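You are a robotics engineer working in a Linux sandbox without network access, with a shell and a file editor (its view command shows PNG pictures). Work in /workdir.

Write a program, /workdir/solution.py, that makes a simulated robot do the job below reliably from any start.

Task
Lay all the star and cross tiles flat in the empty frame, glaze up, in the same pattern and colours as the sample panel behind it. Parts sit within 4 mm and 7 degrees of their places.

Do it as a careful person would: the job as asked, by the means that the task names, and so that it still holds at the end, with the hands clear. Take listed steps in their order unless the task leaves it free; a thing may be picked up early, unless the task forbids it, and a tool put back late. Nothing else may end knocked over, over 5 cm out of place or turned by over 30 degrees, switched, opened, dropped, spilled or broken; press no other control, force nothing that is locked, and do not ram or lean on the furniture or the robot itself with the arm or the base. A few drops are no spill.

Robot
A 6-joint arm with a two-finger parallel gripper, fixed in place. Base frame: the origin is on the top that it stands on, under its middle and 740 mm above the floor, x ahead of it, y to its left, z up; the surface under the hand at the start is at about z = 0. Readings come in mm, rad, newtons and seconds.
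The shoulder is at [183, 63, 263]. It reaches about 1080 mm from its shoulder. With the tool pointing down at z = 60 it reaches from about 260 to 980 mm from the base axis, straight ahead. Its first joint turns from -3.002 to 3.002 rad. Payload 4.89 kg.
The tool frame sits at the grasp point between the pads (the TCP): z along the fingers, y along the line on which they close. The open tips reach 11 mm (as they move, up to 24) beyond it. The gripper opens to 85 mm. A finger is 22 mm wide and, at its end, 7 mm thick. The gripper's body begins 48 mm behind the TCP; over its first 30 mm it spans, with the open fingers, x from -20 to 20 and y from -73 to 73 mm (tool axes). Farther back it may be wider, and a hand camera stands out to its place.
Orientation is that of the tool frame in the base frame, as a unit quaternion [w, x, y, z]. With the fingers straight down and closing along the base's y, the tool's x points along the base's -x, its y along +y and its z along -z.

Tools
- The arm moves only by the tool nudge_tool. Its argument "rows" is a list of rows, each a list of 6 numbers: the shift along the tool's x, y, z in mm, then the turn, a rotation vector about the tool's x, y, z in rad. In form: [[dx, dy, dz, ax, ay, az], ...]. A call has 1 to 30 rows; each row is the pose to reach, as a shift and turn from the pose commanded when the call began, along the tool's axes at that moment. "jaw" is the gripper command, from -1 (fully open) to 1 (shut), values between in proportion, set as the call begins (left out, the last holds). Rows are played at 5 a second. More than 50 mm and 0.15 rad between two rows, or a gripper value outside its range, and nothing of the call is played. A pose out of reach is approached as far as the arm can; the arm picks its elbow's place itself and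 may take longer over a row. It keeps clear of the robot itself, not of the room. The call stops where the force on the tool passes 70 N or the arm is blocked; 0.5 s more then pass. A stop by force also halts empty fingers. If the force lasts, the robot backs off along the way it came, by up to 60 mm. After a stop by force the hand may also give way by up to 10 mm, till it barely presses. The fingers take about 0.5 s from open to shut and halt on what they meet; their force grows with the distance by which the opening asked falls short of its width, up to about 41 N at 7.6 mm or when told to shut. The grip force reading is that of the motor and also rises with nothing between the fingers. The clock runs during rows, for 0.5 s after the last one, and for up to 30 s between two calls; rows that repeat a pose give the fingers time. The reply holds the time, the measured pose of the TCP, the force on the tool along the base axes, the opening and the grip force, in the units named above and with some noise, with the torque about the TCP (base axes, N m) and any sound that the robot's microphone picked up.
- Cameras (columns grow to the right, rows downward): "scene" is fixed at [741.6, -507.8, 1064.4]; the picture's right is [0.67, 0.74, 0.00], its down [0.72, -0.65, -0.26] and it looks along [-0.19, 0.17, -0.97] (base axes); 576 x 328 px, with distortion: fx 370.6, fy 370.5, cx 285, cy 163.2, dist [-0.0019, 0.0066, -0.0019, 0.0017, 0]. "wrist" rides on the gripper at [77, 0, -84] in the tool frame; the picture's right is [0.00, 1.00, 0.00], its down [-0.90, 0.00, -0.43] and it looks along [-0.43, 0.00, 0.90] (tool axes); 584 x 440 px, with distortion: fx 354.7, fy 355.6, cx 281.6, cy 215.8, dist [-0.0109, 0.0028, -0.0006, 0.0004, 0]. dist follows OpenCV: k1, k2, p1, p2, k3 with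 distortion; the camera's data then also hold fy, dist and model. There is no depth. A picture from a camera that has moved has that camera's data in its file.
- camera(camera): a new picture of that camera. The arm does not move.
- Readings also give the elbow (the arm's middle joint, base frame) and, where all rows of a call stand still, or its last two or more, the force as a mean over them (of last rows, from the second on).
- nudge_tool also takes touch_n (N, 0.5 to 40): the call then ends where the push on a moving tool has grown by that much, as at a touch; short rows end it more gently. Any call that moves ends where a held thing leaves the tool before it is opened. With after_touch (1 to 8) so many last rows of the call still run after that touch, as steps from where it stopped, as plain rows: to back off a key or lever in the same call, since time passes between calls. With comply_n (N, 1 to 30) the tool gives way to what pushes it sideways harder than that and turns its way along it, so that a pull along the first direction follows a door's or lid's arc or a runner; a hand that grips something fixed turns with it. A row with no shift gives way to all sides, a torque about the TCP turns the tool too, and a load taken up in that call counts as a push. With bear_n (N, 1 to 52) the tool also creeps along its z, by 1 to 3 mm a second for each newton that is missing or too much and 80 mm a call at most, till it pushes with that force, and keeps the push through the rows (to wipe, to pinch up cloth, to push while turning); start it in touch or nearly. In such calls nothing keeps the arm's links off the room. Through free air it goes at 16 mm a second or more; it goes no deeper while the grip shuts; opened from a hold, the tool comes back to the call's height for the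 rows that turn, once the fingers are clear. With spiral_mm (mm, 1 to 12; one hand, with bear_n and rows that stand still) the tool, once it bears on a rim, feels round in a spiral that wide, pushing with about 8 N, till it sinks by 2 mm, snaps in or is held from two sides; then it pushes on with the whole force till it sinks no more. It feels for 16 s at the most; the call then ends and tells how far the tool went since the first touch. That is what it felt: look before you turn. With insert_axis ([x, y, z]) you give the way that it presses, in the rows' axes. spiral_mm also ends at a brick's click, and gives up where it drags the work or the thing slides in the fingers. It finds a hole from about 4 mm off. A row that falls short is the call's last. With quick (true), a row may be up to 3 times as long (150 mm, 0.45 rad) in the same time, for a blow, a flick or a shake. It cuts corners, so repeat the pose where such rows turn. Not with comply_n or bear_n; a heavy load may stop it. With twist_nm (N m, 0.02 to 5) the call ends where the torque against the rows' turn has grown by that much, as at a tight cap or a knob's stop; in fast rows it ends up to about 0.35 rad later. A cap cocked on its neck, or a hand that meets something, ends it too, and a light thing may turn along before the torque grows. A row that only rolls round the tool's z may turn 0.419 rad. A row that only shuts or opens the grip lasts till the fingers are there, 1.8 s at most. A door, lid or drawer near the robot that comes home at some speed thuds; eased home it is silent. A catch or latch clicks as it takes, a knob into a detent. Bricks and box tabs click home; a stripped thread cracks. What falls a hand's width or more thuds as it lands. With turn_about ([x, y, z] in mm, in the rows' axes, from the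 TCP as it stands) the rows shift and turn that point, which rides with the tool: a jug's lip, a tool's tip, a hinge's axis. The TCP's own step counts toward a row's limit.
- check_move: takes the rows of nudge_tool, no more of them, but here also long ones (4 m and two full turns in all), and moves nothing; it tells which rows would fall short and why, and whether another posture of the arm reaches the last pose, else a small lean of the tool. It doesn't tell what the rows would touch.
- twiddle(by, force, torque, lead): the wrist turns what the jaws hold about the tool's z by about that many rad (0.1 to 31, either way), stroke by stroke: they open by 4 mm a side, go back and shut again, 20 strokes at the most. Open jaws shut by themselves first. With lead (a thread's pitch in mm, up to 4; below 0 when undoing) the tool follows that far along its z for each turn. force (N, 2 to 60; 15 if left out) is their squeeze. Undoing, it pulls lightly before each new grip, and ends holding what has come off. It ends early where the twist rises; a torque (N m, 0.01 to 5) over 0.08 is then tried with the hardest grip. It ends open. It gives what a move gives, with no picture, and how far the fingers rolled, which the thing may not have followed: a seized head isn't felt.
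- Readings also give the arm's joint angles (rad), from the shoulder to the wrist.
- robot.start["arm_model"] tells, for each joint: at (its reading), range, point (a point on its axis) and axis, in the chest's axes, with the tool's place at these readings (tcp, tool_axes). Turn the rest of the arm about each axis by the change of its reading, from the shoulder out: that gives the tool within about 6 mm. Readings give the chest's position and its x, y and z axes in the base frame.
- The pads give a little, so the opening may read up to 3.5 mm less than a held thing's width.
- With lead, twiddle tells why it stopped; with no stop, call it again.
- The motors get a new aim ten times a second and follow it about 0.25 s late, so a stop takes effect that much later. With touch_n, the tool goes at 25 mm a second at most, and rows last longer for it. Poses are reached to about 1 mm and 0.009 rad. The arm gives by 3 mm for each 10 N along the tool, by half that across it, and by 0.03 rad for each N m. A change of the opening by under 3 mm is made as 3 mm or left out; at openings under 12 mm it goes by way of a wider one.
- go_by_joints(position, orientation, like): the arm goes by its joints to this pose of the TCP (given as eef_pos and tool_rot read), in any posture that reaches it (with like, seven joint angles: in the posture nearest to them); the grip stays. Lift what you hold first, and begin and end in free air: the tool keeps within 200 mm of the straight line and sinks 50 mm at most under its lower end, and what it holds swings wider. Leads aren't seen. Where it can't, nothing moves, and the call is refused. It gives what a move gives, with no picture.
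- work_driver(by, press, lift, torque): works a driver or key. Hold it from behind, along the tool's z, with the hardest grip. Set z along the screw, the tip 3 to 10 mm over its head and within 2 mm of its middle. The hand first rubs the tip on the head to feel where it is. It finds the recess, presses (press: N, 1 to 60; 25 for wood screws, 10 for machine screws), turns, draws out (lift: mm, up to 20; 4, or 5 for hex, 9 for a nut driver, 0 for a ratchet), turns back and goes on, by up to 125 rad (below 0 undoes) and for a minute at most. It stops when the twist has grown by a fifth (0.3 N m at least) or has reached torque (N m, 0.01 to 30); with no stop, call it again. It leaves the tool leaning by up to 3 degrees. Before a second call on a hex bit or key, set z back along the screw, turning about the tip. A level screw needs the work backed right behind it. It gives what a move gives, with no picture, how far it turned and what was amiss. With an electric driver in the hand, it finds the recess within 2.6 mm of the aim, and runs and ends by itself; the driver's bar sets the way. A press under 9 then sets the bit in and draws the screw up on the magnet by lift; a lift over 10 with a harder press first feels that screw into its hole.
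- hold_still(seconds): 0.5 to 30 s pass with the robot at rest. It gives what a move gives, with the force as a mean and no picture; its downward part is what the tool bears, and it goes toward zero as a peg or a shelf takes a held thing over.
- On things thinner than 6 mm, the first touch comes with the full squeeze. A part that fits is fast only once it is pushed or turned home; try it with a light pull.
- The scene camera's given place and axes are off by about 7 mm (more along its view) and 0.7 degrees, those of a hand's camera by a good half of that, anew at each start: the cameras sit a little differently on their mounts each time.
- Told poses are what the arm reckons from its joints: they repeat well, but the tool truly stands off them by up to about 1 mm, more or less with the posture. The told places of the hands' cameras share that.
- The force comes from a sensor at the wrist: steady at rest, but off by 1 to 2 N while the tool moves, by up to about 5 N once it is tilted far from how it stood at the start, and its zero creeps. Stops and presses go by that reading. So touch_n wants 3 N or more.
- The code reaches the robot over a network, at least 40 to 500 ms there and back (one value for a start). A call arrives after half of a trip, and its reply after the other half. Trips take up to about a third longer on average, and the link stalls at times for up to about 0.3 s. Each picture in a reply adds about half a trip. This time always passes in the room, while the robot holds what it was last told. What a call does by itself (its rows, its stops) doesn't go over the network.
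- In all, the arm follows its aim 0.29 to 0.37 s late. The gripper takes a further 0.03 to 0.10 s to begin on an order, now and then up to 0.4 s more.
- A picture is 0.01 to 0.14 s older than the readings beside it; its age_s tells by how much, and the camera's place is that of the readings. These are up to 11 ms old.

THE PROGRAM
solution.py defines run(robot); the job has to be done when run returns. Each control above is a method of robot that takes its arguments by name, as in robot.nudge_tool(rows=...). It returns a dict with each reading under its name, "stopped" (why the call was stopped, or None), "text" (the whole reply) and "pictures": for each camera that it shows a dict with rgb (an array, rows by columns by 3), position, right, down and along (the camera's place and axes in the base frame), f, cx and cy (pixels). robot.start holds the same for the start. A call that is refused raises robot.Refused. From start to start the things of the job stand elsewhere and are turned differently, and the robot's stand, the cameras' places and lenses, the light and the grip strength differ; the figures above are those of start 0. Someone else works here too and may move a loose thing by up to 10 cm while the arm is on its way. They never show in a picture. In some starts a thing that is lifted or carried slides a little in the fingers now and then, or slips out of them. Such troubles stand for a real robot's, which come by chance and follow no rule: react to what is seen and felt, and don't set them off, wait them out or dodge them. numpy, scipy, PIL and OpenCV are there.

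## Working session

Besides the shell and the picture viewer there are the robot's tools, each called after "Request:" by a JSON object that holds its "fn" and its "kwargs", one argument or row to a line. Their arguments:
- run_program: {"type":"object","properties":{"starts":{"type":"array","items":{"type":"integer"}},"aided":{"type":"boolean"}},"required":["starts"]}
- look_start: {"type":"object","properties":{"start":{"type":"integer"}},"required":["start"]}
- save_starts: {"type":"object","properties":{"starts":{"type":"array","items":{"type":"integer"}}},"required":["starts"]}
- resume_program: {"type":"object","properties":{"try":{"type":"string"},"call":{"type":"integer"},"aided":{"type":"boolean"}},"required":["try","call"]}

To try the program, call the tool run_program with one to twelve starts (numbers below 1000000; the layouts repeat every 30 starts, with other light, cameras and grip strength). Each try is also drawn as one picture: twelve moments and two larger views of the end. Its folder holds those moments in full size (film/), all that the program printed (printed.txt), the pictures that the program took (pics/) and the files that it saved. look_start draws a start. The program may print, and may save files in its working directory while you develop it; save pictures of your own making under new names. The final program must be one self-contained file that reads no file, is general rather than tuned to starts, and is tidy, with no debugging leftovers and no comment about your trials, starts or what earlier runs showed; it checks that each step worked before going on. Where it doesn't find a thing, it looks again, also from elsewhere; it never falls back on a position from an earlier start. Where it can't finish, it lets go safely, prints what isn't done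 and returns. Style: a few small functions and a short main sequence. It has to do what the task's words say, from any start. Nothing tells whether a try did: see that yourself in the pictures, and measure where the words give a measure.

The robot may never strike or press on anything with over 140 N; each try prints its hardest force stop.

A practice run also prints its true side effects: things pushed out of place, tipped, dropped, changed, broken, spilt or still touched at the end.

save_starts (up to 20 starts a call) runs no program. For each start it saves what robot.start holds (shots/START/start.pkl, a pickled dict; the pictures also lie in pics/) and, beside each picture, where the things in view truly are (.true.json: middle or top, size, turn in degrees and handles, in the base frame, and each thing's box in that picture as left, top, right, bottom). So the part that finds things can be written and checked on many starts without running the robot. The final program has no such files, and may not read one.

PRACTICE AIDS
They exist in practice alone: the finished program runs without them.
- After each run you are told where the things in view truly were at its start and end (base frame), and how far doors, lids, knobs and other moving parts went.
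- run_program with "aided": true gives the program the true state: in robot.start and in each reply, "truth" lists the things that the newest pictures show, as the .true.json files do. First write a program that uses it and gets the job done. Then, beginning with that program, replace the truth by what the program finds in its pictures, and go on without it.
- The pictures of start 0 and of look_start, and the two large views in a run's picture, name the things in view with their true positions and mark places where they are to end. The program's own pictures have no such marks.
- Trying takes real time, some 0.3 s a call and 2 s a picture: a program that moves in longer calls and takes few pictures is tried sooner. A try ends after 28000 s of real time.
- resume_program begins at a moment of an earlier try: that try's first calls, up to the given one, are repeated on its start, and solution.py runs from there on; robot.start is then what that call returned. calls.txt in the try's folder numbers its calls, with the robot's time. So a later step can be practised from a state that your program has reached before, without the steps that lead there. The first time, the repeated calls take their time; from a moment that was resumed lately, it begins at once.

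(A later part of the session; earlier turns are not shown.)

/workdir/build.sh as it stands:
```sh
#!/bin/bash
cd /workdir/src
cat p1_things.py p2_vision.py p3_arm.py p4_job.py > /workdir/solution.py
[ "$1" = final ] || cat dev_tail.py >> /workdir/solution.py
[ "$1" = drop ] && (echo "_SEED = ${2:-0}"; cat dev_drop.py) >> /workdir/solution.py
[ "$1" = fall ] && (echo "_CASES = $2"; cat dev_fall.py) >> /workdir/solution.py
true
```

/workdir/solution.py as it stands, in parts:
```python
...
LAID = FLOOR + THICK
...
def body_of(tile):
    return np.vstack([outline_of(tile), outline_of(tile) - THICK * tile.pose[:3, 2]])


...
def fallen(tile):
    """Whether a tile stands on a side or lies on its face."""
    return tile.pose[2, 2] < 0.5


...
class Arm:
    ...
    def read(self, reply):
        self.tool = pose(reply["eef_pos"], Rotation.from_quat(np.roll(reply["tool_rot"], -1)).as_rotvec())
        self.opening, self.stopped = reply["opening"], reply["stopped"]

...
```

```bash
cd /workdir && sed -n 400,800p src/p4_job.py
```

```text
    tile = min(alike, key=lambda t: spread(t.pose, tile.pose), default=None)
    if tile is None or lies_flat(tile):
        return tile
    across = (view.eye - point) * [1, 1, 0]
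    other = arm.aim(middle_of(tile), 220, 0.45 * across / max(norm(across), 1) - [0, 0, 1])
    bench.forget(tile)
    tile, quality = bench.refine([v for v in (view, other) if v], tile, (8, 5, 3, 2, 1, 1))
    bench.tiles += [tile] * int(quality > 0.55)
    return tile if quality > 0.55 else None


def grasp(arm, plans, tries):
    """Shuts the fingers on a tile, by another plan after each failed try.  Returns the plan, or None."""
    for plan in (plans[2 * tries:] + plans[:2 * tries])[:12]:
        above, off = raised(plan.tool, 20), difference(arm.tool, plan.tool)
        if (norm(off[3:]) > 0.3 or spread(arm.tool, above) > 30) and not arm.travel(raised(plan.tool, HOVER)):
            continue
        if not arm.can_reach(above, plan.tool):
            continue
        arm.follow(path(arm.tool, above, 15) + [above] * 2, plan.opening)
        if arm.settle(above, 1.2) and arm.lower(plan.tool, 0.9):
            arm.grip(plan.width)
            if -4.5 < arm.opening - plan.width < (3 if plan.direct else 9):
                return plan
        arm.rise(HOVER, plan.opening)
        break
    return None


def feel_held(arm, view, held):
    """The held tile's pose in the tool's axes as far as a view shows it, or None if it has slid away."""
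    expected = Tile(held.kind, arm.tool @ held.pose)
    if view.shows(posed_edges(expected).points).sum() < 12:
        return held
    fits = [(*fit_tile([view], expected, sigmas, reaches), doubt) for sigmas, doubt in ((FLAT, 0), (FREE, 0.06))
            for reaches in ((3, 2, 1, 1), (9, 6, 4, 2, 1, 1))]
    tile, quality, _ = max(fits, key=lambda option: option[1] - option[2])
    return Tile(held.kind, inv(arm.tool) @ tile.pose) if quality > 0.6 else None


def best_landing(arm, bench, held, targets, extra=0.0):
    """Of these poses for the held tile, the best to let go at: (the pose, the tool's pose), or None."""
    tools = np.array([T @ inv(held.pose) for T in targets])
    costs = extra + room_cost(arm, tools, 25) + 0.5 * abs(roll_of(tools) - roll_of(arm.tool[None]))
    options = []
    for k in [k for k in np.argsort(costs) if costs[k] < np.inf][:8]:
        lift = max(1.0, finger_lift(tools[k], (arm.opening, arm.opening + 8), bench.solids(targets[k][:3, 3])))
        options.append((costs[k] + lift, targets[k], raised(tools[k], lift)))
    return min(options, key=lambda option: option[0])[1:] if options else None


def carry(arm, bench, held, target):
    """Carries the held tile to above a pose, higher if it is held by a leg and may droop; False where that failed."""
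    top = max([LAID] + [footprint(tile)[1] for tile in bench.tiles]) + 20 * (SYMMETRY[held.kind] == 1)
    above = raised(target, top + 10 - body_of(Tile(held.kind, target))[:, 2].min()) @ inv(held.pose)
    return arm.travel(above, above[2, 3] + 40 * max(slope(target), slope(arm.tool @ held.pose))) and arm.holds()


def let_go(arm, bench, held, play):
    bench.tiles.append(Tile(held.kind, arm.tool @ held.pose))
    arm.rise(30, arm.opening + play)


def lay(arm, bench, held, index):
    """Lays the held tile in its place.  Returns the tile as it is held where that can't be done."""
    for _ in range(4):
        landing = best_landing(arm, bench, held, turns_of(bench.place(index))) if arm.holds() else None
        if landing is None or not carry(arm, bench, held, landing[0]):
            break
        view = arm.look()
        seen = feel_held(arm, view, held)
        if seen is None:
            break
        held = seen
        outline = outline_of(Tile(held.kind, arm.tool @ held.pose))
        view.hide(np.vstack([outline + [0, 0, 1], outline - [0, 0, THICK]]))
        if not keep_frame(arm, bench, view):
            continue
        landing = best_landing(arm, bench, held, turns_of(bench.snug(index)))
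        if landing is None or slope(landing[1]) > 15 * DEG or not carry(arm, bench, held, landing[0]):
            break
        target, tool = landing
        if arm.settle(raised(tool, LAID + THICK + 4 - (tool @ held.pose)[2, 3]), 0.9):
            arm.lower(tool, 0.6)
        if arm.holds() and arm.tool[2, 3] - tool[2, 3] < 3:
            let_go(arm, bench, Tile(held.kind, inv(arm.tool) @ target), 8)
            return None
        arm.rise(20)
    return held


def spot_cost(arm, bench, spot, here):
    """Grows as a spot of the table leaves less room for a tile and an upright hand, or is no short way off."""
    point = spot[:3, 3]
    gap = min([distance_outside(outline, [point])[0] for outline, _ in bench.solids(point)] + [70])
    if gap < TIP + 7:
        return np.inf
    hands = [raised(spot, 30) @ hand_pose(yaw) for yaw in np.arange(0, 360, 45) * DEG]
    return (70 - gap) / 3 + 2 * np.median(room_cost(arm, hands, HOVER)) + abs(spread(spot, here) - 80) / 100


def set_aside(arm, bench, held, rests):
    """Puts the held tile down on a free spot of the table round the frame, resting in one of these ways."""
    here = arm.tool @ held.pose
    spots = [bench.frame @ level(x, y) for x in range(-330, 331, 30) for y in range(-230, 171, 30)]
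    spots = sorted(((spot_cost(arm, bench, T, here), T) for T in spots), key=lambda spot: spot[0])[:40]
    costs, targets = zip(*((cost, T @ level(yaw=yaw) @ rest)
                           for (cost, T), yaw, rest in product(spots, np.arange(0, 360, 30) * DEG, rests)))
    landing = best_landing(arm, bench, held, targets, np.array(costs))
    if landing is not None and carry(arm, bench, held, landing[0]):
        arm.lower(landing[1], 1.5)
        if arm.holds():
            let_go(arm, bench, held, 14)
    elif arm.holds():
        raise Stuck("there is no way to put a tile down")


# ---------------------------------------------------------------- freeing a tile that no grip fits

def slide(arm, bench, tile, goal, tries):
    """Slides a tile to a pose under the shut fingertips."""
    tip, others = hand_pose(0) @ level(z=-tip_reach(0)), bench.solids(middle_of(tile), tile)
    tools = [T @ level(grip.x, grip.y, 0, grip.yaw * DEG) @ tip for grip in GRIPS[tile.kind] for T in turns_of(tile)]
    costs = room_cost(arm, tools, HOVER) + [max(3 - finger_gap(T, [0], others), 0) for T in tools]
    usable = [tools[k] for k in np.argsort(costs) if costs[k] < np.inf]
    for tool in (usable[tries:] + usable[:tries])[:4]:
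        if arm.travel(raised(tool, HOVER), 100):
            arm.grip()
            if arm.settle(raised(tool, 12), 1.2):
                arm.lower(raised(tool, -2), 1.5)
                arm.follow([arm.tool] * 5 + path(arm.tool, goal @ inv(tile.pose) @ arm.tool, 3, 0.05), bear_n=6)
                bench.forget(tile)
            arm.rise(HOVER)
            return


def way_out(bench, tile):
    """The straight shift that leaves a hemmed-in tile the most room."""
    outline, low = outline_of(tile), body_of(tile)[:, 2].min()
    others = [other for other, top in bench.solids(middle_of(tile), tile) if top > low + 2]

    def room(shift):
        return min([14] + [gap_between(other, outline + shift) for other in others])

    least, shifts = min(room(0), 0) - 0.5, [np.zeros(3)]
    for way in lifted(circle(24)):
        shifts += takewhile(lambda shift: room(shift) > least, np.outer(range(4, 49, 4), way))
    return max(shifts, key=lambda shift: room(shift) - 0.05 * norm(shift))


def take_neighbour(arm, bench, tile):
    """Sets aside a neighbour of a tile, if possible one that alone keeps the fingers from it."""
    options = []
    for other in bench.tiles:
        if other is not tile and not fallen(other) and gap_between(outline_of(other), outline_of(tile)) < 12:
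            plans, without = plan_grips(arm, bench, other, other), copy(bench)
            without.forget(other)
            if plans:
                options.append((plans[0].cost + 100 * (not plan_grips(arm, without, tile, tile)), other, plans))
    _, other, plans = min(options, key=lambda option: option[0], default=(0, None, []))
    if grasp(arm, plans, 0):
        bench.forget(other)
        set_aside(arm, bench, Tile(other.kind, inv(arm.tool) @ other.pose), [resting(other.kind).pose])


def make_room(arm, bench, tile, tries):
    shift = way_out(bench, tile)
    if shift.any() and tries % 2 == 0:
        slide(arm, bench, tile, pose(shift) @ tile.pose, tries)
    else:
        take_neighbour(arm, bench, tile)


# ---------------------------------------------------------------- righting a fallen tile

def measure_fallen(arm, bench, tile):
    """A fallen tile as seen from two sides, or None if it isn't there."""
    point, across = body_of(tile).mean(0), tile.pose[:3, 2 if slope(tile.pose) > 0.8 else 0]
    views = [arm.aim(point, 210, lean * across - [0, 0, 1]) for lean in (0.4, -0.4)]
    views = [bench.unexplained(view, True) for view in views if view is not None]
    roughs = [t for view in views for t in spot_fallen(view, point, 70, [tile.kind]) if same_spot(t, tile)]
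    fits = [fit_fallen(views, t, ground) for t in roughs for ground in (FLOOR * bench.in_frame(point), None)]
    tile, quality = max(fits, key=lambda option: option[1], default=(None, 0))
    return tile if quality > 0.65 and fallen(tile) and -8 < body_of(tile)[:, 2].min() < LAID + 8 else None


def topple(arm, bench, tile, tries):
    """Pushes a standing tile over onto its back with the shut fingers, rising as it tips."""
    outline, away = outline_of(tile), np.arctan2(-tile.pose[1, 2], -tile.pose[0, 2])
    top = outline[:, 2].max()
    face = level(*outline[outline[:, 2] > top - 12, :2].mean(0), top - 10, away)
    solids, options = bench.solids(face[:3, 3]), []
    for quarter, tilt in product(range(4), [0, *TILTS]):
        hand = hand_pose(quarter * np.pi / 2, tilt) @ level(z=-tip_reach(0))
        start, end = face @ level(-21, 0, -3) @ hand, face @ level(21, 0, 6) @ hand
        tight = max(4 - min(finger_gap(T, [0], solids) for T in (start, end)), 0)
        options.append((room_cost(arm, [start, end], HOVER).max() + 8 * abs(tilt) + 3 * tight, start, end))
    options = sorted((option for option in options if option[0] < np.inf), key=lambda option: option[0])
    for _, start, end in (options[tries:] + options[:tries])[:6]:
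        if arm.travel(raised(start, HOVER), 100) and arm.can_reach(start, end):
            arm.grip()
            if arm.lower(start, 1.5):
                arm.follow(path(arm.tool, end, 4), touch_n=5)
            arm.rise(HOVER)
            return


def stand_up(arm, bench, tile, tries):
    """Takes a tile that lies on its face with a slanted hand and sets it down on a side.

    Where there is no room for that, it only moves the tile to a better spot.
    """
    mirror = (0.5 ** 0.5, 0.5 ** 0.5, 0) if tile.kind == "corner" else (0, 1, 0)
    twin = Tile(tile.kind, tile.pose @ pose((0, 0, -THICK), np.pi * np.array(mirror)))
    sides = [T for side in SIDES[tile.kind] for T in turns_of(resting(tile.kind, 90, side))]

    def sides_for(plan):
        """Those that can go down with the pads level and the camera on top of the hand."""
        rises = [(side @ inv(tile.pose) @ plan.tool)[2] for side in sides]
        return [side for side, (x, y, z, _) in zip(sides, rises) if x > 0 and abs(y) < 0.1 and z < -0.42]

    plans = plan_grips(arm, bench, twin, twin)
    plan = grasp(arm, [plan for plan in plans if sides_for(plan) and tries % 2 == 0] + plans, tries // 2)
    if not plans:
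        make_room(arm, bench, twin, tries)
    elif plan is not None:
        held = Tile(tile.kind, inv(arm.tool) @ tile.pose)
        set_aside(arm, bench, held, sides_for(plan) or [resting(tile.kind, 180).pose])
        arm.rise(HOVER)


def turn_tile(arm, bench, tile, tries):
    """Brings a fallen tile a quarter turn nearer to lying glaze up, and looks what came of it."""
    missing, point = bench.missing(), middle_of(tile)
    bench.forget(tile)
    tile = measure_fallen(arm, bench, tile)
    if tile is not None:
        (topple if slope(tile.pose) > 0.8 else stand_up)(arm, bench, tile, tries)
        point = arm.tool[:3, 3]
    look_for(arm, bench, point, missing)


# ---------------------------------------------------------------- the job

def next_move(bench, tried):
    """(tile, place, tries so far) to go on with: fallen tiles, strays in the frame, crosses, and last stars."""
    moves, done = [], bench.done()
    for tile in bench.spare_tiles():
        tries = sum(t.kind == tile.kind and spread(t.pose, tile.pose) < 10 and fallen(t) == fallen(tile) for t in tried)
        stray = bench.in_frame(middle_of(tile), 10)
        for index in range(len(bench.pattern)) if tries < 5 else ():
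            place = bench.place(index)
            if place.kind == tile.kind and index not in done:
                taken = any(t is not tile and overlap(place, t) > 0.1 for t in bench.tiles)
                distance = norm(middle_of(tile) - middle_of(place))
                rank = (tries // 3, not fallen(tile), taken, not stray, -round(middle_of(tile)[2] / 5) * stray,
                        tile.kind in STARS, tries // 2, round(spread(tile.pose, bench.frame)),
                        distance if stray else -distance)
                moves.append((rank, tile, index, tries))
    return min(moves, key=lambda move: move[0])[1:] if moves else None


def look_at_place(arm, bench, index):
    """Backs off from a place and checks the tiles there."""
    point = middle_of(bench.place(index))
    above = level(*(point - 15 * arm.tool[:3, 0] - arm.tool[:3, 3])[:2], 85 - arm.tool[2, 3]) @ arm.tool
    observe(arm, bench, arm.look() if arm.travel(above) else arm.aim(point, 220), point, 150)


def bring(arm, bench, tile, index, plans, tries):
    """Picks a tile up and lays it in its place, or else on a spot from where it can be taken better."""
    plan = grasp(arm, plans, tries)
    if plan is None:
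        return
    bench.forget(tile)
    held = Tile(tile.kind, inv(arm.tool) @ tile.pose)
    held = lay(arm, bench, held, index) if plan.direct else held
    if held is None:
        look_at_place(arm, bench, index)
    elif arm.holds():
        set_aside(arm, bench, held, [resting(held.kind).pose])
    bench.doubted |= plan.direct and index not in bench.done()


def move_tile(arm, bench, tile, index, tries):
    """One try at getting a tile nearer to its place, and a search if a tile was lost on the way."""
    missing, point, place = bench.missing(), middle_of(tile), bench.place(index)
    tile = look_closely(arm, bench, tile, place)
    if tile is not None:
        plans = plan_grips(arm, bench, tile, place)
        home = min(turns_of(place), key=lambda T: norm(difference(T, tile.pose)[3:]))
        if plans:
            bring(arm, bench, tile, index, plans, tries)
        elif norm(difference(home, tile.pose) * [1, 1, 5, 30, 30, 30]) < 12:
            slide(arm, bench, tile, home, tries)
        else:
            make_room(arm, bench, tile, tries)
        point = arm.tool[:3, 3]
    look_for(arm, bench, point, missing)


def inspect(arm, bench):
    """Measures the tiles in the frame from two sides."""
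    for _ in range(3):
        point = raised(bench.frame, LAID)[:3, 3]
        views = [arm.aim(point, 270, bench.frame[:3, :3] @ (lean, 0, -1)) for lean in (0.3, -0.3)]
        views = [view for view in views if view is not None]
        if views and keep_frame(arm, bench, views[-1]):
            bench.recheck(views)
            bench.doubted = False
            return
    raise Stuck("the frame can't be looked at")


def lay_panel(arm, bench):
    """Brings tile after tile to its place, till a last look shows nothing more that can be done."""
    tried, sought, inspected = [], None, False
    while len(tried) < 70:
        if bench.doubted:
            inspect(arm, bench)
        if bench.missing() and bench.missing() != sought:
            survey(arm, bench)
            sought = bench.missing()
        move = next_move(bench, tried)
        if move is not None:
            tile, index, tries = move
            tried.append(tile)
            if fallen(tile):
                turn_tile(arm, bench, tile, tries)
            else:
                move_tile(arm, bench, tile, index, tries)
            inspected = False
        elif not inspected:
            inspect(arm, bench)
            sought, inspected = None, True
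        else:
            return


def withdraw(arm):
    """Sets down whatever is still held and takes the hand clear."""
    if arm.holds():
        arm.follow(path(arm.tool, raised(arm.tool, 20 - arm.tool[2, 3]), 3), touch_n=4)
        arm.rise(30, arm.opening + 8)
    if arm.tool[2, 3] < 120:
        arm.rise(140 - arm.tool[2, 3])


def report(bench):
    if bench is None or not bench.pattern:
        print("Not done: no tile was laid.")
        return
    seated = bench.seated(1)
    undone = [place.kind for k, place in enumerate(bench.pattern) if k not in seated]
    print("Not done: tiles not in place: " + ", ".join(undone) if undone else "All tiles lie in the frame as in the sample.")


def run(robot):
    arm, bench = Arm(robot), None
    try:
        bench = Bench(find_frame(arm))
        read_sample(arm, bench)
        lay_panel(arm, bench)
    except (Stuck, robot.Refused) as reason:
        print("Stopped:", reason)
    withdraw(arm)
    report(bench)
```

```bash
cd /workdir && cat src/dev_tail.py src/dev_drop.py src/dev_fall.py my/odd.sh my/mkresume.py my/replay.py my/t42.py
```

```text
# ======== development only
import pickle as _pk, time as _tm, traceback as _tb, builtins as _bi
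np.set_printoptions(suppress=True, precision=1, linewidth=200)
_S = {"n": 0, "t": 0, "arm": None, "bench": None}
def _d(t):
    if t is None: return "None"
    if fallen(t): return f"{t.kind}@@{body_of(t).mean(0)} low{body_of(t)[:,2].min():.1f} tip{np.arccos(np.clip(t.pose[2,2],-1,1))/DEG:.0f} down{np.arctan2(-t.pose[2,1],-t.pose[2,0])/DEG:.0f} n{np.arctan2(t.pose[1,2],t.pose[0,2])/DEG:.0f}"
    return f"{t.kind}@{t.pose[:3,3]} y{heading(t.pose)/DEG:.1f} s{slope(t.pose)/DEG:.1f}"
def _log(*a):
    with open("log.txt", "a") as f: print(f"[{_S['n']} {_S['t']:.0f}s]", *a, file=f)
class _Rec:
    def __init__(s, r): s.r, s.start, s.Refused, s.calls = r, r.start, r.Refused, []
    def __getattr__(s, name):
        def f(**k):
            out = getattr(s.r, name)(**k); _S["n"] += 1; _S["t"] = out.get("time_s", _S["t"])
            s.calls.append((name, k, {a: b for a, b in out.items() if a != "truth"}))
            if out.get("stopped"): _log("STOP", out["stopped"][:110], out["eef_pos"], out["ft_force"], out["opening"])
            for line in out["text"].split("\n"):
                if any(w in line for w in ("sound", "leant", "out of reach", "fell short", "fall short", "heard", "thud")): _log("TEXT", line[:200])
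            return out
        return f
def _wrap(name, show):
    g = globals(); f = g[name]
    def w(*a, **k):
        r = f(*a, **k)
        try: show(r, *a, **k)
        except Exception: _tb.print_exc()
        return r
    g[name] = w
def _state(b, only=None):
    out = []
    for k in range(len(b.pattern)):
        c = sorted(b.tiles, key=lambda t: b.offset(t, k)[0])[:1]
        if c and b.offset(c[0], k)[0] < 15: d, a = b.offset(c[0], k); out += [f"{k}:{d:.1f}/{a/DEG:.1f}" + ("" if lies_flat(c[0]) else "!")] * int(only in (None, k) or d > 2)
    return " ".join(out)
_wrap("calibrate", lambda r, *a: _log("calib", difference(np.eye(4), r[0]) * [1, 1, 1, 1e3, 1e3, 1e3], r[1][:3, 3], round(heading(r[1]) / DEG, 2), round(r[2], 2), len(a[0])))
_wrap("read_sample", lambda r, arm, b: _log("sample", difference(b.frame, arm.panels[0]) * [1, 1, 1, 57.3, 57.3, 57.3], [p.kind for p in b.pattern[12:]]))
_wrap("survey", lambda r, arm, b: _log("survey", len(b.tiles), dict(b.missing())))
_look_for = look_for
def look_for(arm, b, p, but=Counter()):
    was = dict(b.missing() - but); _look_for(arm, b, p, but)
    if was: _log("LOOK_FOR", p, was, "->", dict(b.missing()), [_d(t) for t in b.spare_tiles() if norm((t.pose[:3, 3] - p)[:2]) < 150])
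_keep = keep_frame
def keep_frame(arm, b, v):
    n = _S["n"]; r = _keep(arm, b, v)
    if _S["n"] > n: _log("FRAME REFOUND", r, b.frame[:3, 3], round(heading(b.frame) / DEG, 2))
    return r
_wrap("hints", lambda r, arm, b: r and _log("HINTS", r))
_wrap("look_closely", lambda r, arm, b, t, p: (r is not None and lies_flat(r) and spread(r.pose, t.pose) < 3) or (r is None and not b.missing() and b.in_frame(t.pose[:3, 3])) or _log("CLOSE", _d(t), "->", _d(r)))
_wrap("grasp", lambda r, arm, plans, n: _log("  grasp", "FAILED" if r is None else f"cost {r.cost:.1f} w {r.width} got {arm.opening} tilt {slope(r.tool)/DEG:.0f} direct {r.direct}", arm.tool[:3, 3]))
_wrap("feel_held", lambda r, arm, v, h: _log("  held", "NONE" if r is None else difference(h.pose, r.pose) * [1, 1, 1, 57.3, 57.3, 57.3], arm.opening))
_wrap("lay", lambda r, arm, b, h, i: r is None or _log("  LAY FAILED", i, arm.opening))
_wrap("set_aside", lambda r, arm, b, h, rests: _log("  set aside", _d(b.tiles[-1])))
_wrap("fit_fallen", lambda r, v, t, g: _log("    fit", g, _d(r[0]), round(float(r[1]), 2)))
_wrap("measure_fallen", lambda r, arm, b, t: _log("FALLEN", _d(t), "->", _d(r)))
_wrap("way_out", lambda r, b, t: _log("  WAY OUT", r))
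_wrap("take_neighbour", lambda r, arm, b, t: _log("  NEIGHBOUR of", _d(t), _d(b.tiles[-1])))
_wrap("slide", lambda r, arm, b, t, p, n: _log("  SLID", _d(t)))
_wrap("move_tile", lambda r, arm, b, t, i, n: _log(_d(t), "->", i, "OPEN" if i not in b.done() else "ok", _state(b, i)))
_wrap("inspect", lambda r, arm, b: _log("inspect", len(b.done()), _state(b)))
def _strip(x):
    if isinstance(x, dict): return {k: None if k == "rgb" else _strip(v) for k, v in x.items() if k != "truth"}
    if isinstance(x, (list, tuple)): return [_strip(v) for v in x]
    return x
_run = run
def run(robot):
    rec = _Rec(robot); t0 = _tm.time()
    try: _run(rec)
    finally:
        _log("real", round(_tm.time() - t0), "cpu", round(_tm.process_time()))
        if type(robot).__name__ != "Fake": _pk.dump(_strip((robot.start, rec.calls)), open("rec.pkl", "wb"))

# ======== development only: lets some tiles go off target, to practise the recovery
_lay0, _dropped = lay, set()
def lay(arm, bench, held, index):
    rng = np.random.default_rng([_SEED, index, int(abs(bench.sample[0, 3]) // 20)])
    if index in _dropped or rng.random() > 0.22: return _lay0(arm, bench, held, index)
    _dropped.add(index)
    x, y = rng.uniform(-1, 1, 2) * [140, 100]
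    tilt = rng.uniform(20, 50) * DEG * (held.kind in ("edge", "corner")) * -1
    spot = raised(bench.frame @ level(x, y), LAID + THICK + 10 + 20 * (tilt != 0))
    tools = [spot @ hand_pose(yaw, tilt) @ level(z=-tip_reach(arm.opening) + 6) for yaw in rng.uniform(0, 6.28, 8)]
    tool = max(tools, key=lambda T: min(clearance([T], arm.panels)[0], 40))
    if not arm.travel(tool, 110): return _lay0(arm, bench, held, index)
    _log("DROP", index, _d(Tile(held.kind, arm.tool @ held.pose)))
    arm.follow([arm.tool] * 4, arm.opening + 8)
    return held

# ======== development only: stands tiles up and lays them on their faces, to practise the righting
def _upset(arm, bench, tile, side, over):
    tile = look_closely(arm, bench, tile, tile)
    if tile is None: return
    sides = [T for s in ([side] if side is not None else SIDES[tile.kind]) for T in turns_of(resting(tile.kind, 90, s))]
    def sides_for(plan):
        rises = [(s @ inv(tile.pose) @ plan.tool)[2] for s in sides]
        return [s for s, (x, y, z, _) in zip(sides, rises) if x > 0 and abs(y) < 0.1 and z < -0.42]
    plan = grasp(arm, [p for p in plan_grips(arm, bench, tile, tile) if sides_for(p)], 0)
    if plan is None: return _log("no upset grasp", _d(tile))
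    bench.forget(tile)
    set_aside(arm, bench, Tile(tile.kind, inv(arm.tool) @ tile.pose), sides_for(plan)); arm.rise(HOVER)
    up = bench.tiles.pop()
    if over:
        mirror = (0.5 ** 0.5, 0.5 ** 0.5, 0) if tile.kind == "corner" else (0, 1, 0)
        topple(arm, bench, Tile(up.kind, up.pose @ pose((0, 0, -THICK), np.pi * np.array(mirror))), 0)
    _log("UPSET", _d(up), "over" if over else "")
    look_for(arm, bench, middle_of(up))

def _run(robot):
    arm = Arm(robot); bench = Bench(find_frame(arm)); read_sample(arm, bench); survey(arm, bench)
    for kind, over in _CASES:
        tile = min((t for t in bench.tiles if t.kind == kind and lies_flat(t)), key=lambda t: abs(norm(t.pose[:2, 3]) - 600))
        _upset(arm, bench, tile, None, over)
        for n in range(5):
            down = [t for t in bench.tiles if fallen(t)]
            if not down: break
            turn_tile(arm, bench, down[0], n // 2)
        _log("RESULT", kind, over, dict(bench.missing()), [_d(t) for t in bench.tiles if not lies_flat(t)])
        if bench.missing(): survey(arm, bench)
    withdraw(arm)
#!/bin/bash
for d in "$@"; do echo "== $d $(tail -1 $d/printed.txt | cut -c1-60) | $(grep real $d/log.txt) | worst $(grep inspect $d/log.txt | tail -1 | grep -oE ':[0-9.]+/' | tr -d ':/' | sort -n | tail -1)"; grep -E "FAILED|STOP|REFOUND|CLOSE|LOOK_FOR|HINTS|TEXT|NONE|survey.*: |Stopped|Trace|Error|DROP|SLID|FALLEN|NEIGHB" $d/log.txt | sed -E 's/; the commanded pose[^[]*\[/ [/; s/stopped in row/row/; s/the force on the tool changed by as much as was asked/touch/' | cut -c1-${W:-150}; done
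"""usage: mkresume.py RUN CALL [body] -> appends a harness with the record as it was at that call"""
import sys,pickle,numpy as np
sys.path.insert(0,'/workdir/my'); import replay
m,L=replay.state(sys.argv[1],int(sys.argv[2])); arm,b=L['arm'],L['bench']
assert L['at']==int(sys.argv[2]),L['at']
T=lambda ts:[(t.kind,t.pose.tolist()) for t in ts]
st=dict(mount=arm.mount.tolist(),camera=arm.camera.tolist(),frame=b.frame.tolist(),sample=b.sample.tolist(),pattern=T(b.pattern),tiles=T(b.tiles))
body=sys.argv[3] if len(sys.argv)>3 else "lay_panel(arm, bench)"
open('/workdir/solution.py','a').write(f'''
_ST = {st!r}
def _run(robot):
    arm = Arm.__new__(Arm); arm.robot, arm.mount, arm.camera, arm.asked = robot, np.array(_ST["mount"]), np.array(_ST["camera"]), OPEN
    arm.read(robot.hold_still(seconds=0.5)); bench = Bench(np.array(_ST["frame"])); bench.sample = np.array(_ST["sample"])
    arm.panels, arm.hub = [bench.sample], bench.frame[:3, 3]
    bench.pattern, bench.tiles = ([Tile(k, np.array(p)) for k, p in _ST[n]] for n in ("pattern", "tiles"))
    {body}
    withdraw(arm); report(bench)
''')
"""Replays a recorded run offline."""
import pickle,sys,types,glob,cv2,numpy as np
class Refused(Exception): pass
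class End(BaseException): pass
def record(d):
    start,calls=pickle.load(open(d+'/rec.pkl','rb'))
    files=sorted(glob.glob(d+'/pics/*.png'),key=lambda f:(int(f.split('/')[-1].split('_')[0]),f))
    rd=lambda f:cv2.imread(f)[:,:,::-1].copy()
    for f in files[:2]: start['pictures'][f.split('_')[-1][:-4]]['rgb']=rd(f)
    it=iter(files[2:])
    for name,k,out in calls:
        for p in (out.get('pictures') or {}).values():
            f=next(it,None)
            if f: p['rgb']=rd(f); p['file']=f
    def arr(p):
        for k in ('position','right','down','along','dist'): p[k]=np.array(p[k],float)
    for p in start['pictures'].values(): arr(p)
    for c in calls:
        for p in (c[2].get('pictures') or {}).values(): arr(p)
    return start,calls
class Fake:
    Refused=Refused
    def __init__(s,d,upto=None):
        s.start,s.calls=record(d); s.i=0; s.upto=upto or len(s.calls)
    def __getattr__(s,name):
        def f(**k):
            if s.i>=s.upto or s.calls[s.i][0]!=name: raise End(s.i)
            s.i+=1; return s.calls[s.i-1][2]
        return f
def load(src):
    m=types.ModuleType('sol'); exec(compile(open(src).read(),src,'exec'),m.__dict__); return m
def state(d,upto,src=None,quiet=True):
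    """(module, locals) at the moment the program asks for call upto+1"""
    m=load(src or d+'/solution.py')
    if quiet: m._log=lambda *a:None
    fake=Fake(d,upto)
    try: m.run(fake)
    except End as e:
        tb=e.__traceback__; L={'calls':fake.calls,'at':e.args[0]}
        while tb:
            L.update(tb.tb_frame.f_locals); tb=tb.tb_next
        return m,L
    return m,None
def view_at(m,arm,calls,c):
    p=calls[c-1][2]['pictures']['wrist']; tool=m.told_pose(p)@m.inv(arm.camera)
    op=[k[2]['opening'] for k in calls[:c] if 'opening' in k[2]][-1]
    return m.View(p,arm.mount,[m.apply(tool,b) for b in m.hand_bodies(op)])
def draw(v,pts=(),z=1.5,gamma=.75):
    im=cv2.resize(v.picture['rgb'][:,:,::-1],None,fx=z,fy=z,interpolation=cv2.INTER_CUBIC); im=np.uint8(255*(im/255.)**gamma)
    for P,col in pts:
        for px in (v.project(P) if P.shape[1]==3 else P): cv2.circle(im,tuple(np.int32(np.clip((px*z+(z-1)/2),-1e4,1e4)*16)),18,col,-1,shift=4)
    cs,_=cv2.findContours(cv2.resize(v.clear,None,fx=z,fy=z,interpolation=cv2.INTER_NEAREST),cv2.RETR_LIST,cv2.CHAIN_APPROX_NONE); cv2.drawContours(im,cs,-1,(255,0,255),1)
    return im
import sys,numpy as np,cv2
sys.path.insert(0,'my'); import replay
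np.set_printoptions(suppress=True,precision=2,linewidth=220)
m,L=replay.state('runs/021_start36',113); arm=L['arm']; b=L['bench']; calls=L['calls']
P=np.array([306,728,14.]); ims=[]
for c in (112,114,118,120,124,126):
    try: v=replay.view_at(m,arm,calls,c)
    except KeyError: print(c,'no'); continue
    bare=b.unexplained(v,True); pl=bare.plan(m.level(306,728,20),70,2)[0]; w,cl=m.browns(pl)
    raw=v.plan(m.level(306,728,20),70,2)[0]; sel=(raw[...,2]<.8*raw[...,0])&(m.norm(np.indices(raw.shape[:2])-35,axis=0)<14)
    col=np.median(raw[sel],0); print(c,col,round(col[2]/col[0],2),round((col[1]-col[2])/(col[0]-col[2]),2),cl.sum(),[round(float(m.likeness(bare,t)),2) for t in m.spot_fallen(bare,P,70,['corner'])])
    ims.append(np.vstack([np.uint8(np.clip(pl[:,:,::-1]*130,0,255)),np.uint8(np.dstack([w,cl,cl]))*255]))
cv2.imwrite('my/o.png',cv2.resize(np.hstack(ims),None,fx=2.5,fy=2.5,interpolation=0))
```

```bash
cd /workdir && python my/t42.py; grep -n -E "FALLEN|fit |LOOK_FOR" runs/021_start36/log.txt | cut -c1-220
```

```text
112 [1.1 0.9 0.6] 0.54 0.54 256 [0.72, 0.48, 0.48]
114 [1.2 0.9 0.6] 0.53 0.55 253 [0.72, 0.48]
118 [1.  0.8 0.5] 0.52 0.55 229 [0.74]
120 [1.2 1.  0.7] 0.57 0.53 247 [0.63]
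124 [0.8 0.7 0.4] 0.5 0.61 188 [0.77]
126 [1.1 0.9 0.6] 0.57 0.52 227 [0.75]
21:[106 175s] LOOK_FOR [225.8 694.5  87.5] {'corner': 1} -> {} ['edge@[270.3 777.7  14. ] y36.4 s0.0', 'edge@[198.4 821.3  14. ] y30.3 s0.0', 'corner@@[303.3 726.7  12. ] low5.0 tip180 down-0 n120']
24:[114 183s]     fit 0.0 corner@@[306.1 729.    7. ] low-0.0 tip180 down-0 n122 0.79
25:[114 183s]     fit None corner@@[305.7 730.1 -10.3] low-24.0 tip164 down-15 n139 0.86
26:[114 183s]     fit 0.0 corner@@[305.9 728.9   7. ] low-0.0 tip180 down-0 n122 0.79
27:[114 183s]     fit None corner@@[305.8 730.2 -10.5] low-20.4 tip162 down35 n89 0.87
28:[114 183s] FALLEN corner@@[303.3 726.7  12. ] low5.0 tip180 down-0 n120 -> None
29:[116 192s] LOOK_FOR [303.3 726.7   5. ] {'corner': 1} -> {} ['edge@[396.3 791.8  14. ] y-124.2 s0.0', 'edge@[270.3 777.7  14. ] y36.4 s0.0', 'edge@[198.4 821.3  14. ] y30.3 s0.0', 'corner@@[306.6 729.1  12. ] low5.0 t
30:[120 197s]     fit 0.0 corner@@[306.3 728.9   7. ] low-0.0 tip180 down-0 n121 0.74
31:[120 197s]     fit None corner@@[306.5 729.6  -0.5] low-14.5 tip162 down-2 n125 0.78
32:[120 197s]     fit 0.0 corner@@[317.5 730.6  13.8] low0.0 tip90 down-90 n41 0.62
33:[120 197s]     fit None corner@@[316.9 731.2  13.4] low-3.2 tip96 down-84 n36 0.57
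34:[120 197s] FALLEN corner@@[306.6 729.1  12. ] low5.0 tip180 down-0 n120 -> None
35:[122 205s] LOOK_FOR [306.6 729.1   5. ] {'corner': 1} -> {} ['edge@[396.3 791.8  14. ] y-124.2 s0.0', 'edge@[270.3 777.7  14. ] y36.4 s0.0', 'edge@[198.4 821.3  14. ] y30.3 s0.0', 'corner@@[306.5 727.3  12. ] low5.0 t
36:[126 210s]     fit 0.0 corner@@[305.7 728.3   7. ] low-0.0 tip180 down-0 n122 0.8
37:[126 210s]     fit None corner@@[306.2 728.5   1.4] low-8.8 tip165 down28 n96 0.8
38:[126 210s]     fit 0.0 corner@@[305.8 728.1   7. ] low-0.0 tip180 down-0 n122 0.81
39:[126 210s]     fit None corner@@[306.  728.9   1.1] low-11.5 tip161 down16 n107 0.79
40:[126 210s] FALLEN corner@@[306.5 727.3  12. ] low5.0 tip180 down-0 n120 -> corner@@[305.8 728.1   7. ] low-0.0 tip180 down-0 n122
42:[139 245s]     fit 0.0 corner@@[363.5 689.8  13.8] low0.0 tip90 down-90 n171 0.87
43:[139 245s]     fit None corner@@[363.5 689.9  14.1] low-0.0 tip90 down-89 n171 0.82
44:[139 245s]     fit 0.0 corner@@[363.5 689.8  13.8] low0.0 tip90 down-90 n171 0.87
45:[139 245s]     fit None corner@@[363.5 689.8  13.8] low-0.4 tip90 down-89 n171 0.83
46:[139 245s] FALLEN corner@@[364.1 689.8  14.8] low0.9 tip90 down-90 n171 -> corner@@[363.5 689.8  13.8] low0.0 tip90 down-90 n171
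47:[147 266s] LOOK_FOR [378.9 695.7 106.9] {'corner': 1} -> {} ['cross@[484.  722.4  14. ] y31.1 s0.0', 'edge@[396.3 791.8  14. ] y-124.2 s0.0', 'edge@[270.3 777.7  14. ] y36.4 s0.0', 'corner@[372.4 702.2  14. ] y-96.6 s
```

View /workdir/my/o.png

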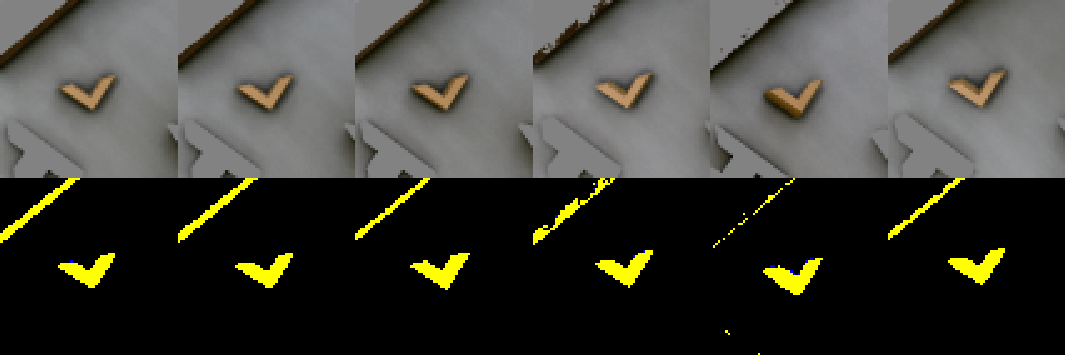

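```bash
cd /workdir && python - <<'E'
p='src/p4_job.py'; s=open(p).read()
old='''    tile, quality = max(fits, key=lambda option: option[1], default=(None, 0))
    return tile if quality > 0.65 and fallen(tile) and -8 < body_of(tile)[:, 2].min() < LAID + 8 else None
'''
new='''    fits = [(t, score) for t, score in fits if score > 0.65 and fallen(t) and -5 < body_of(t)[:, 2].min() < LAID + 8]
    return max(fits, key=lambda option: option[1], default=(None, 0))[0]
'''
assert old in s; open(p,'w').write(s.replace(old,new))
E
./build.sh drop 1 && python -c "
import ast;ast.parse(open('solution.py').read())"
```

```text
(no output)
```

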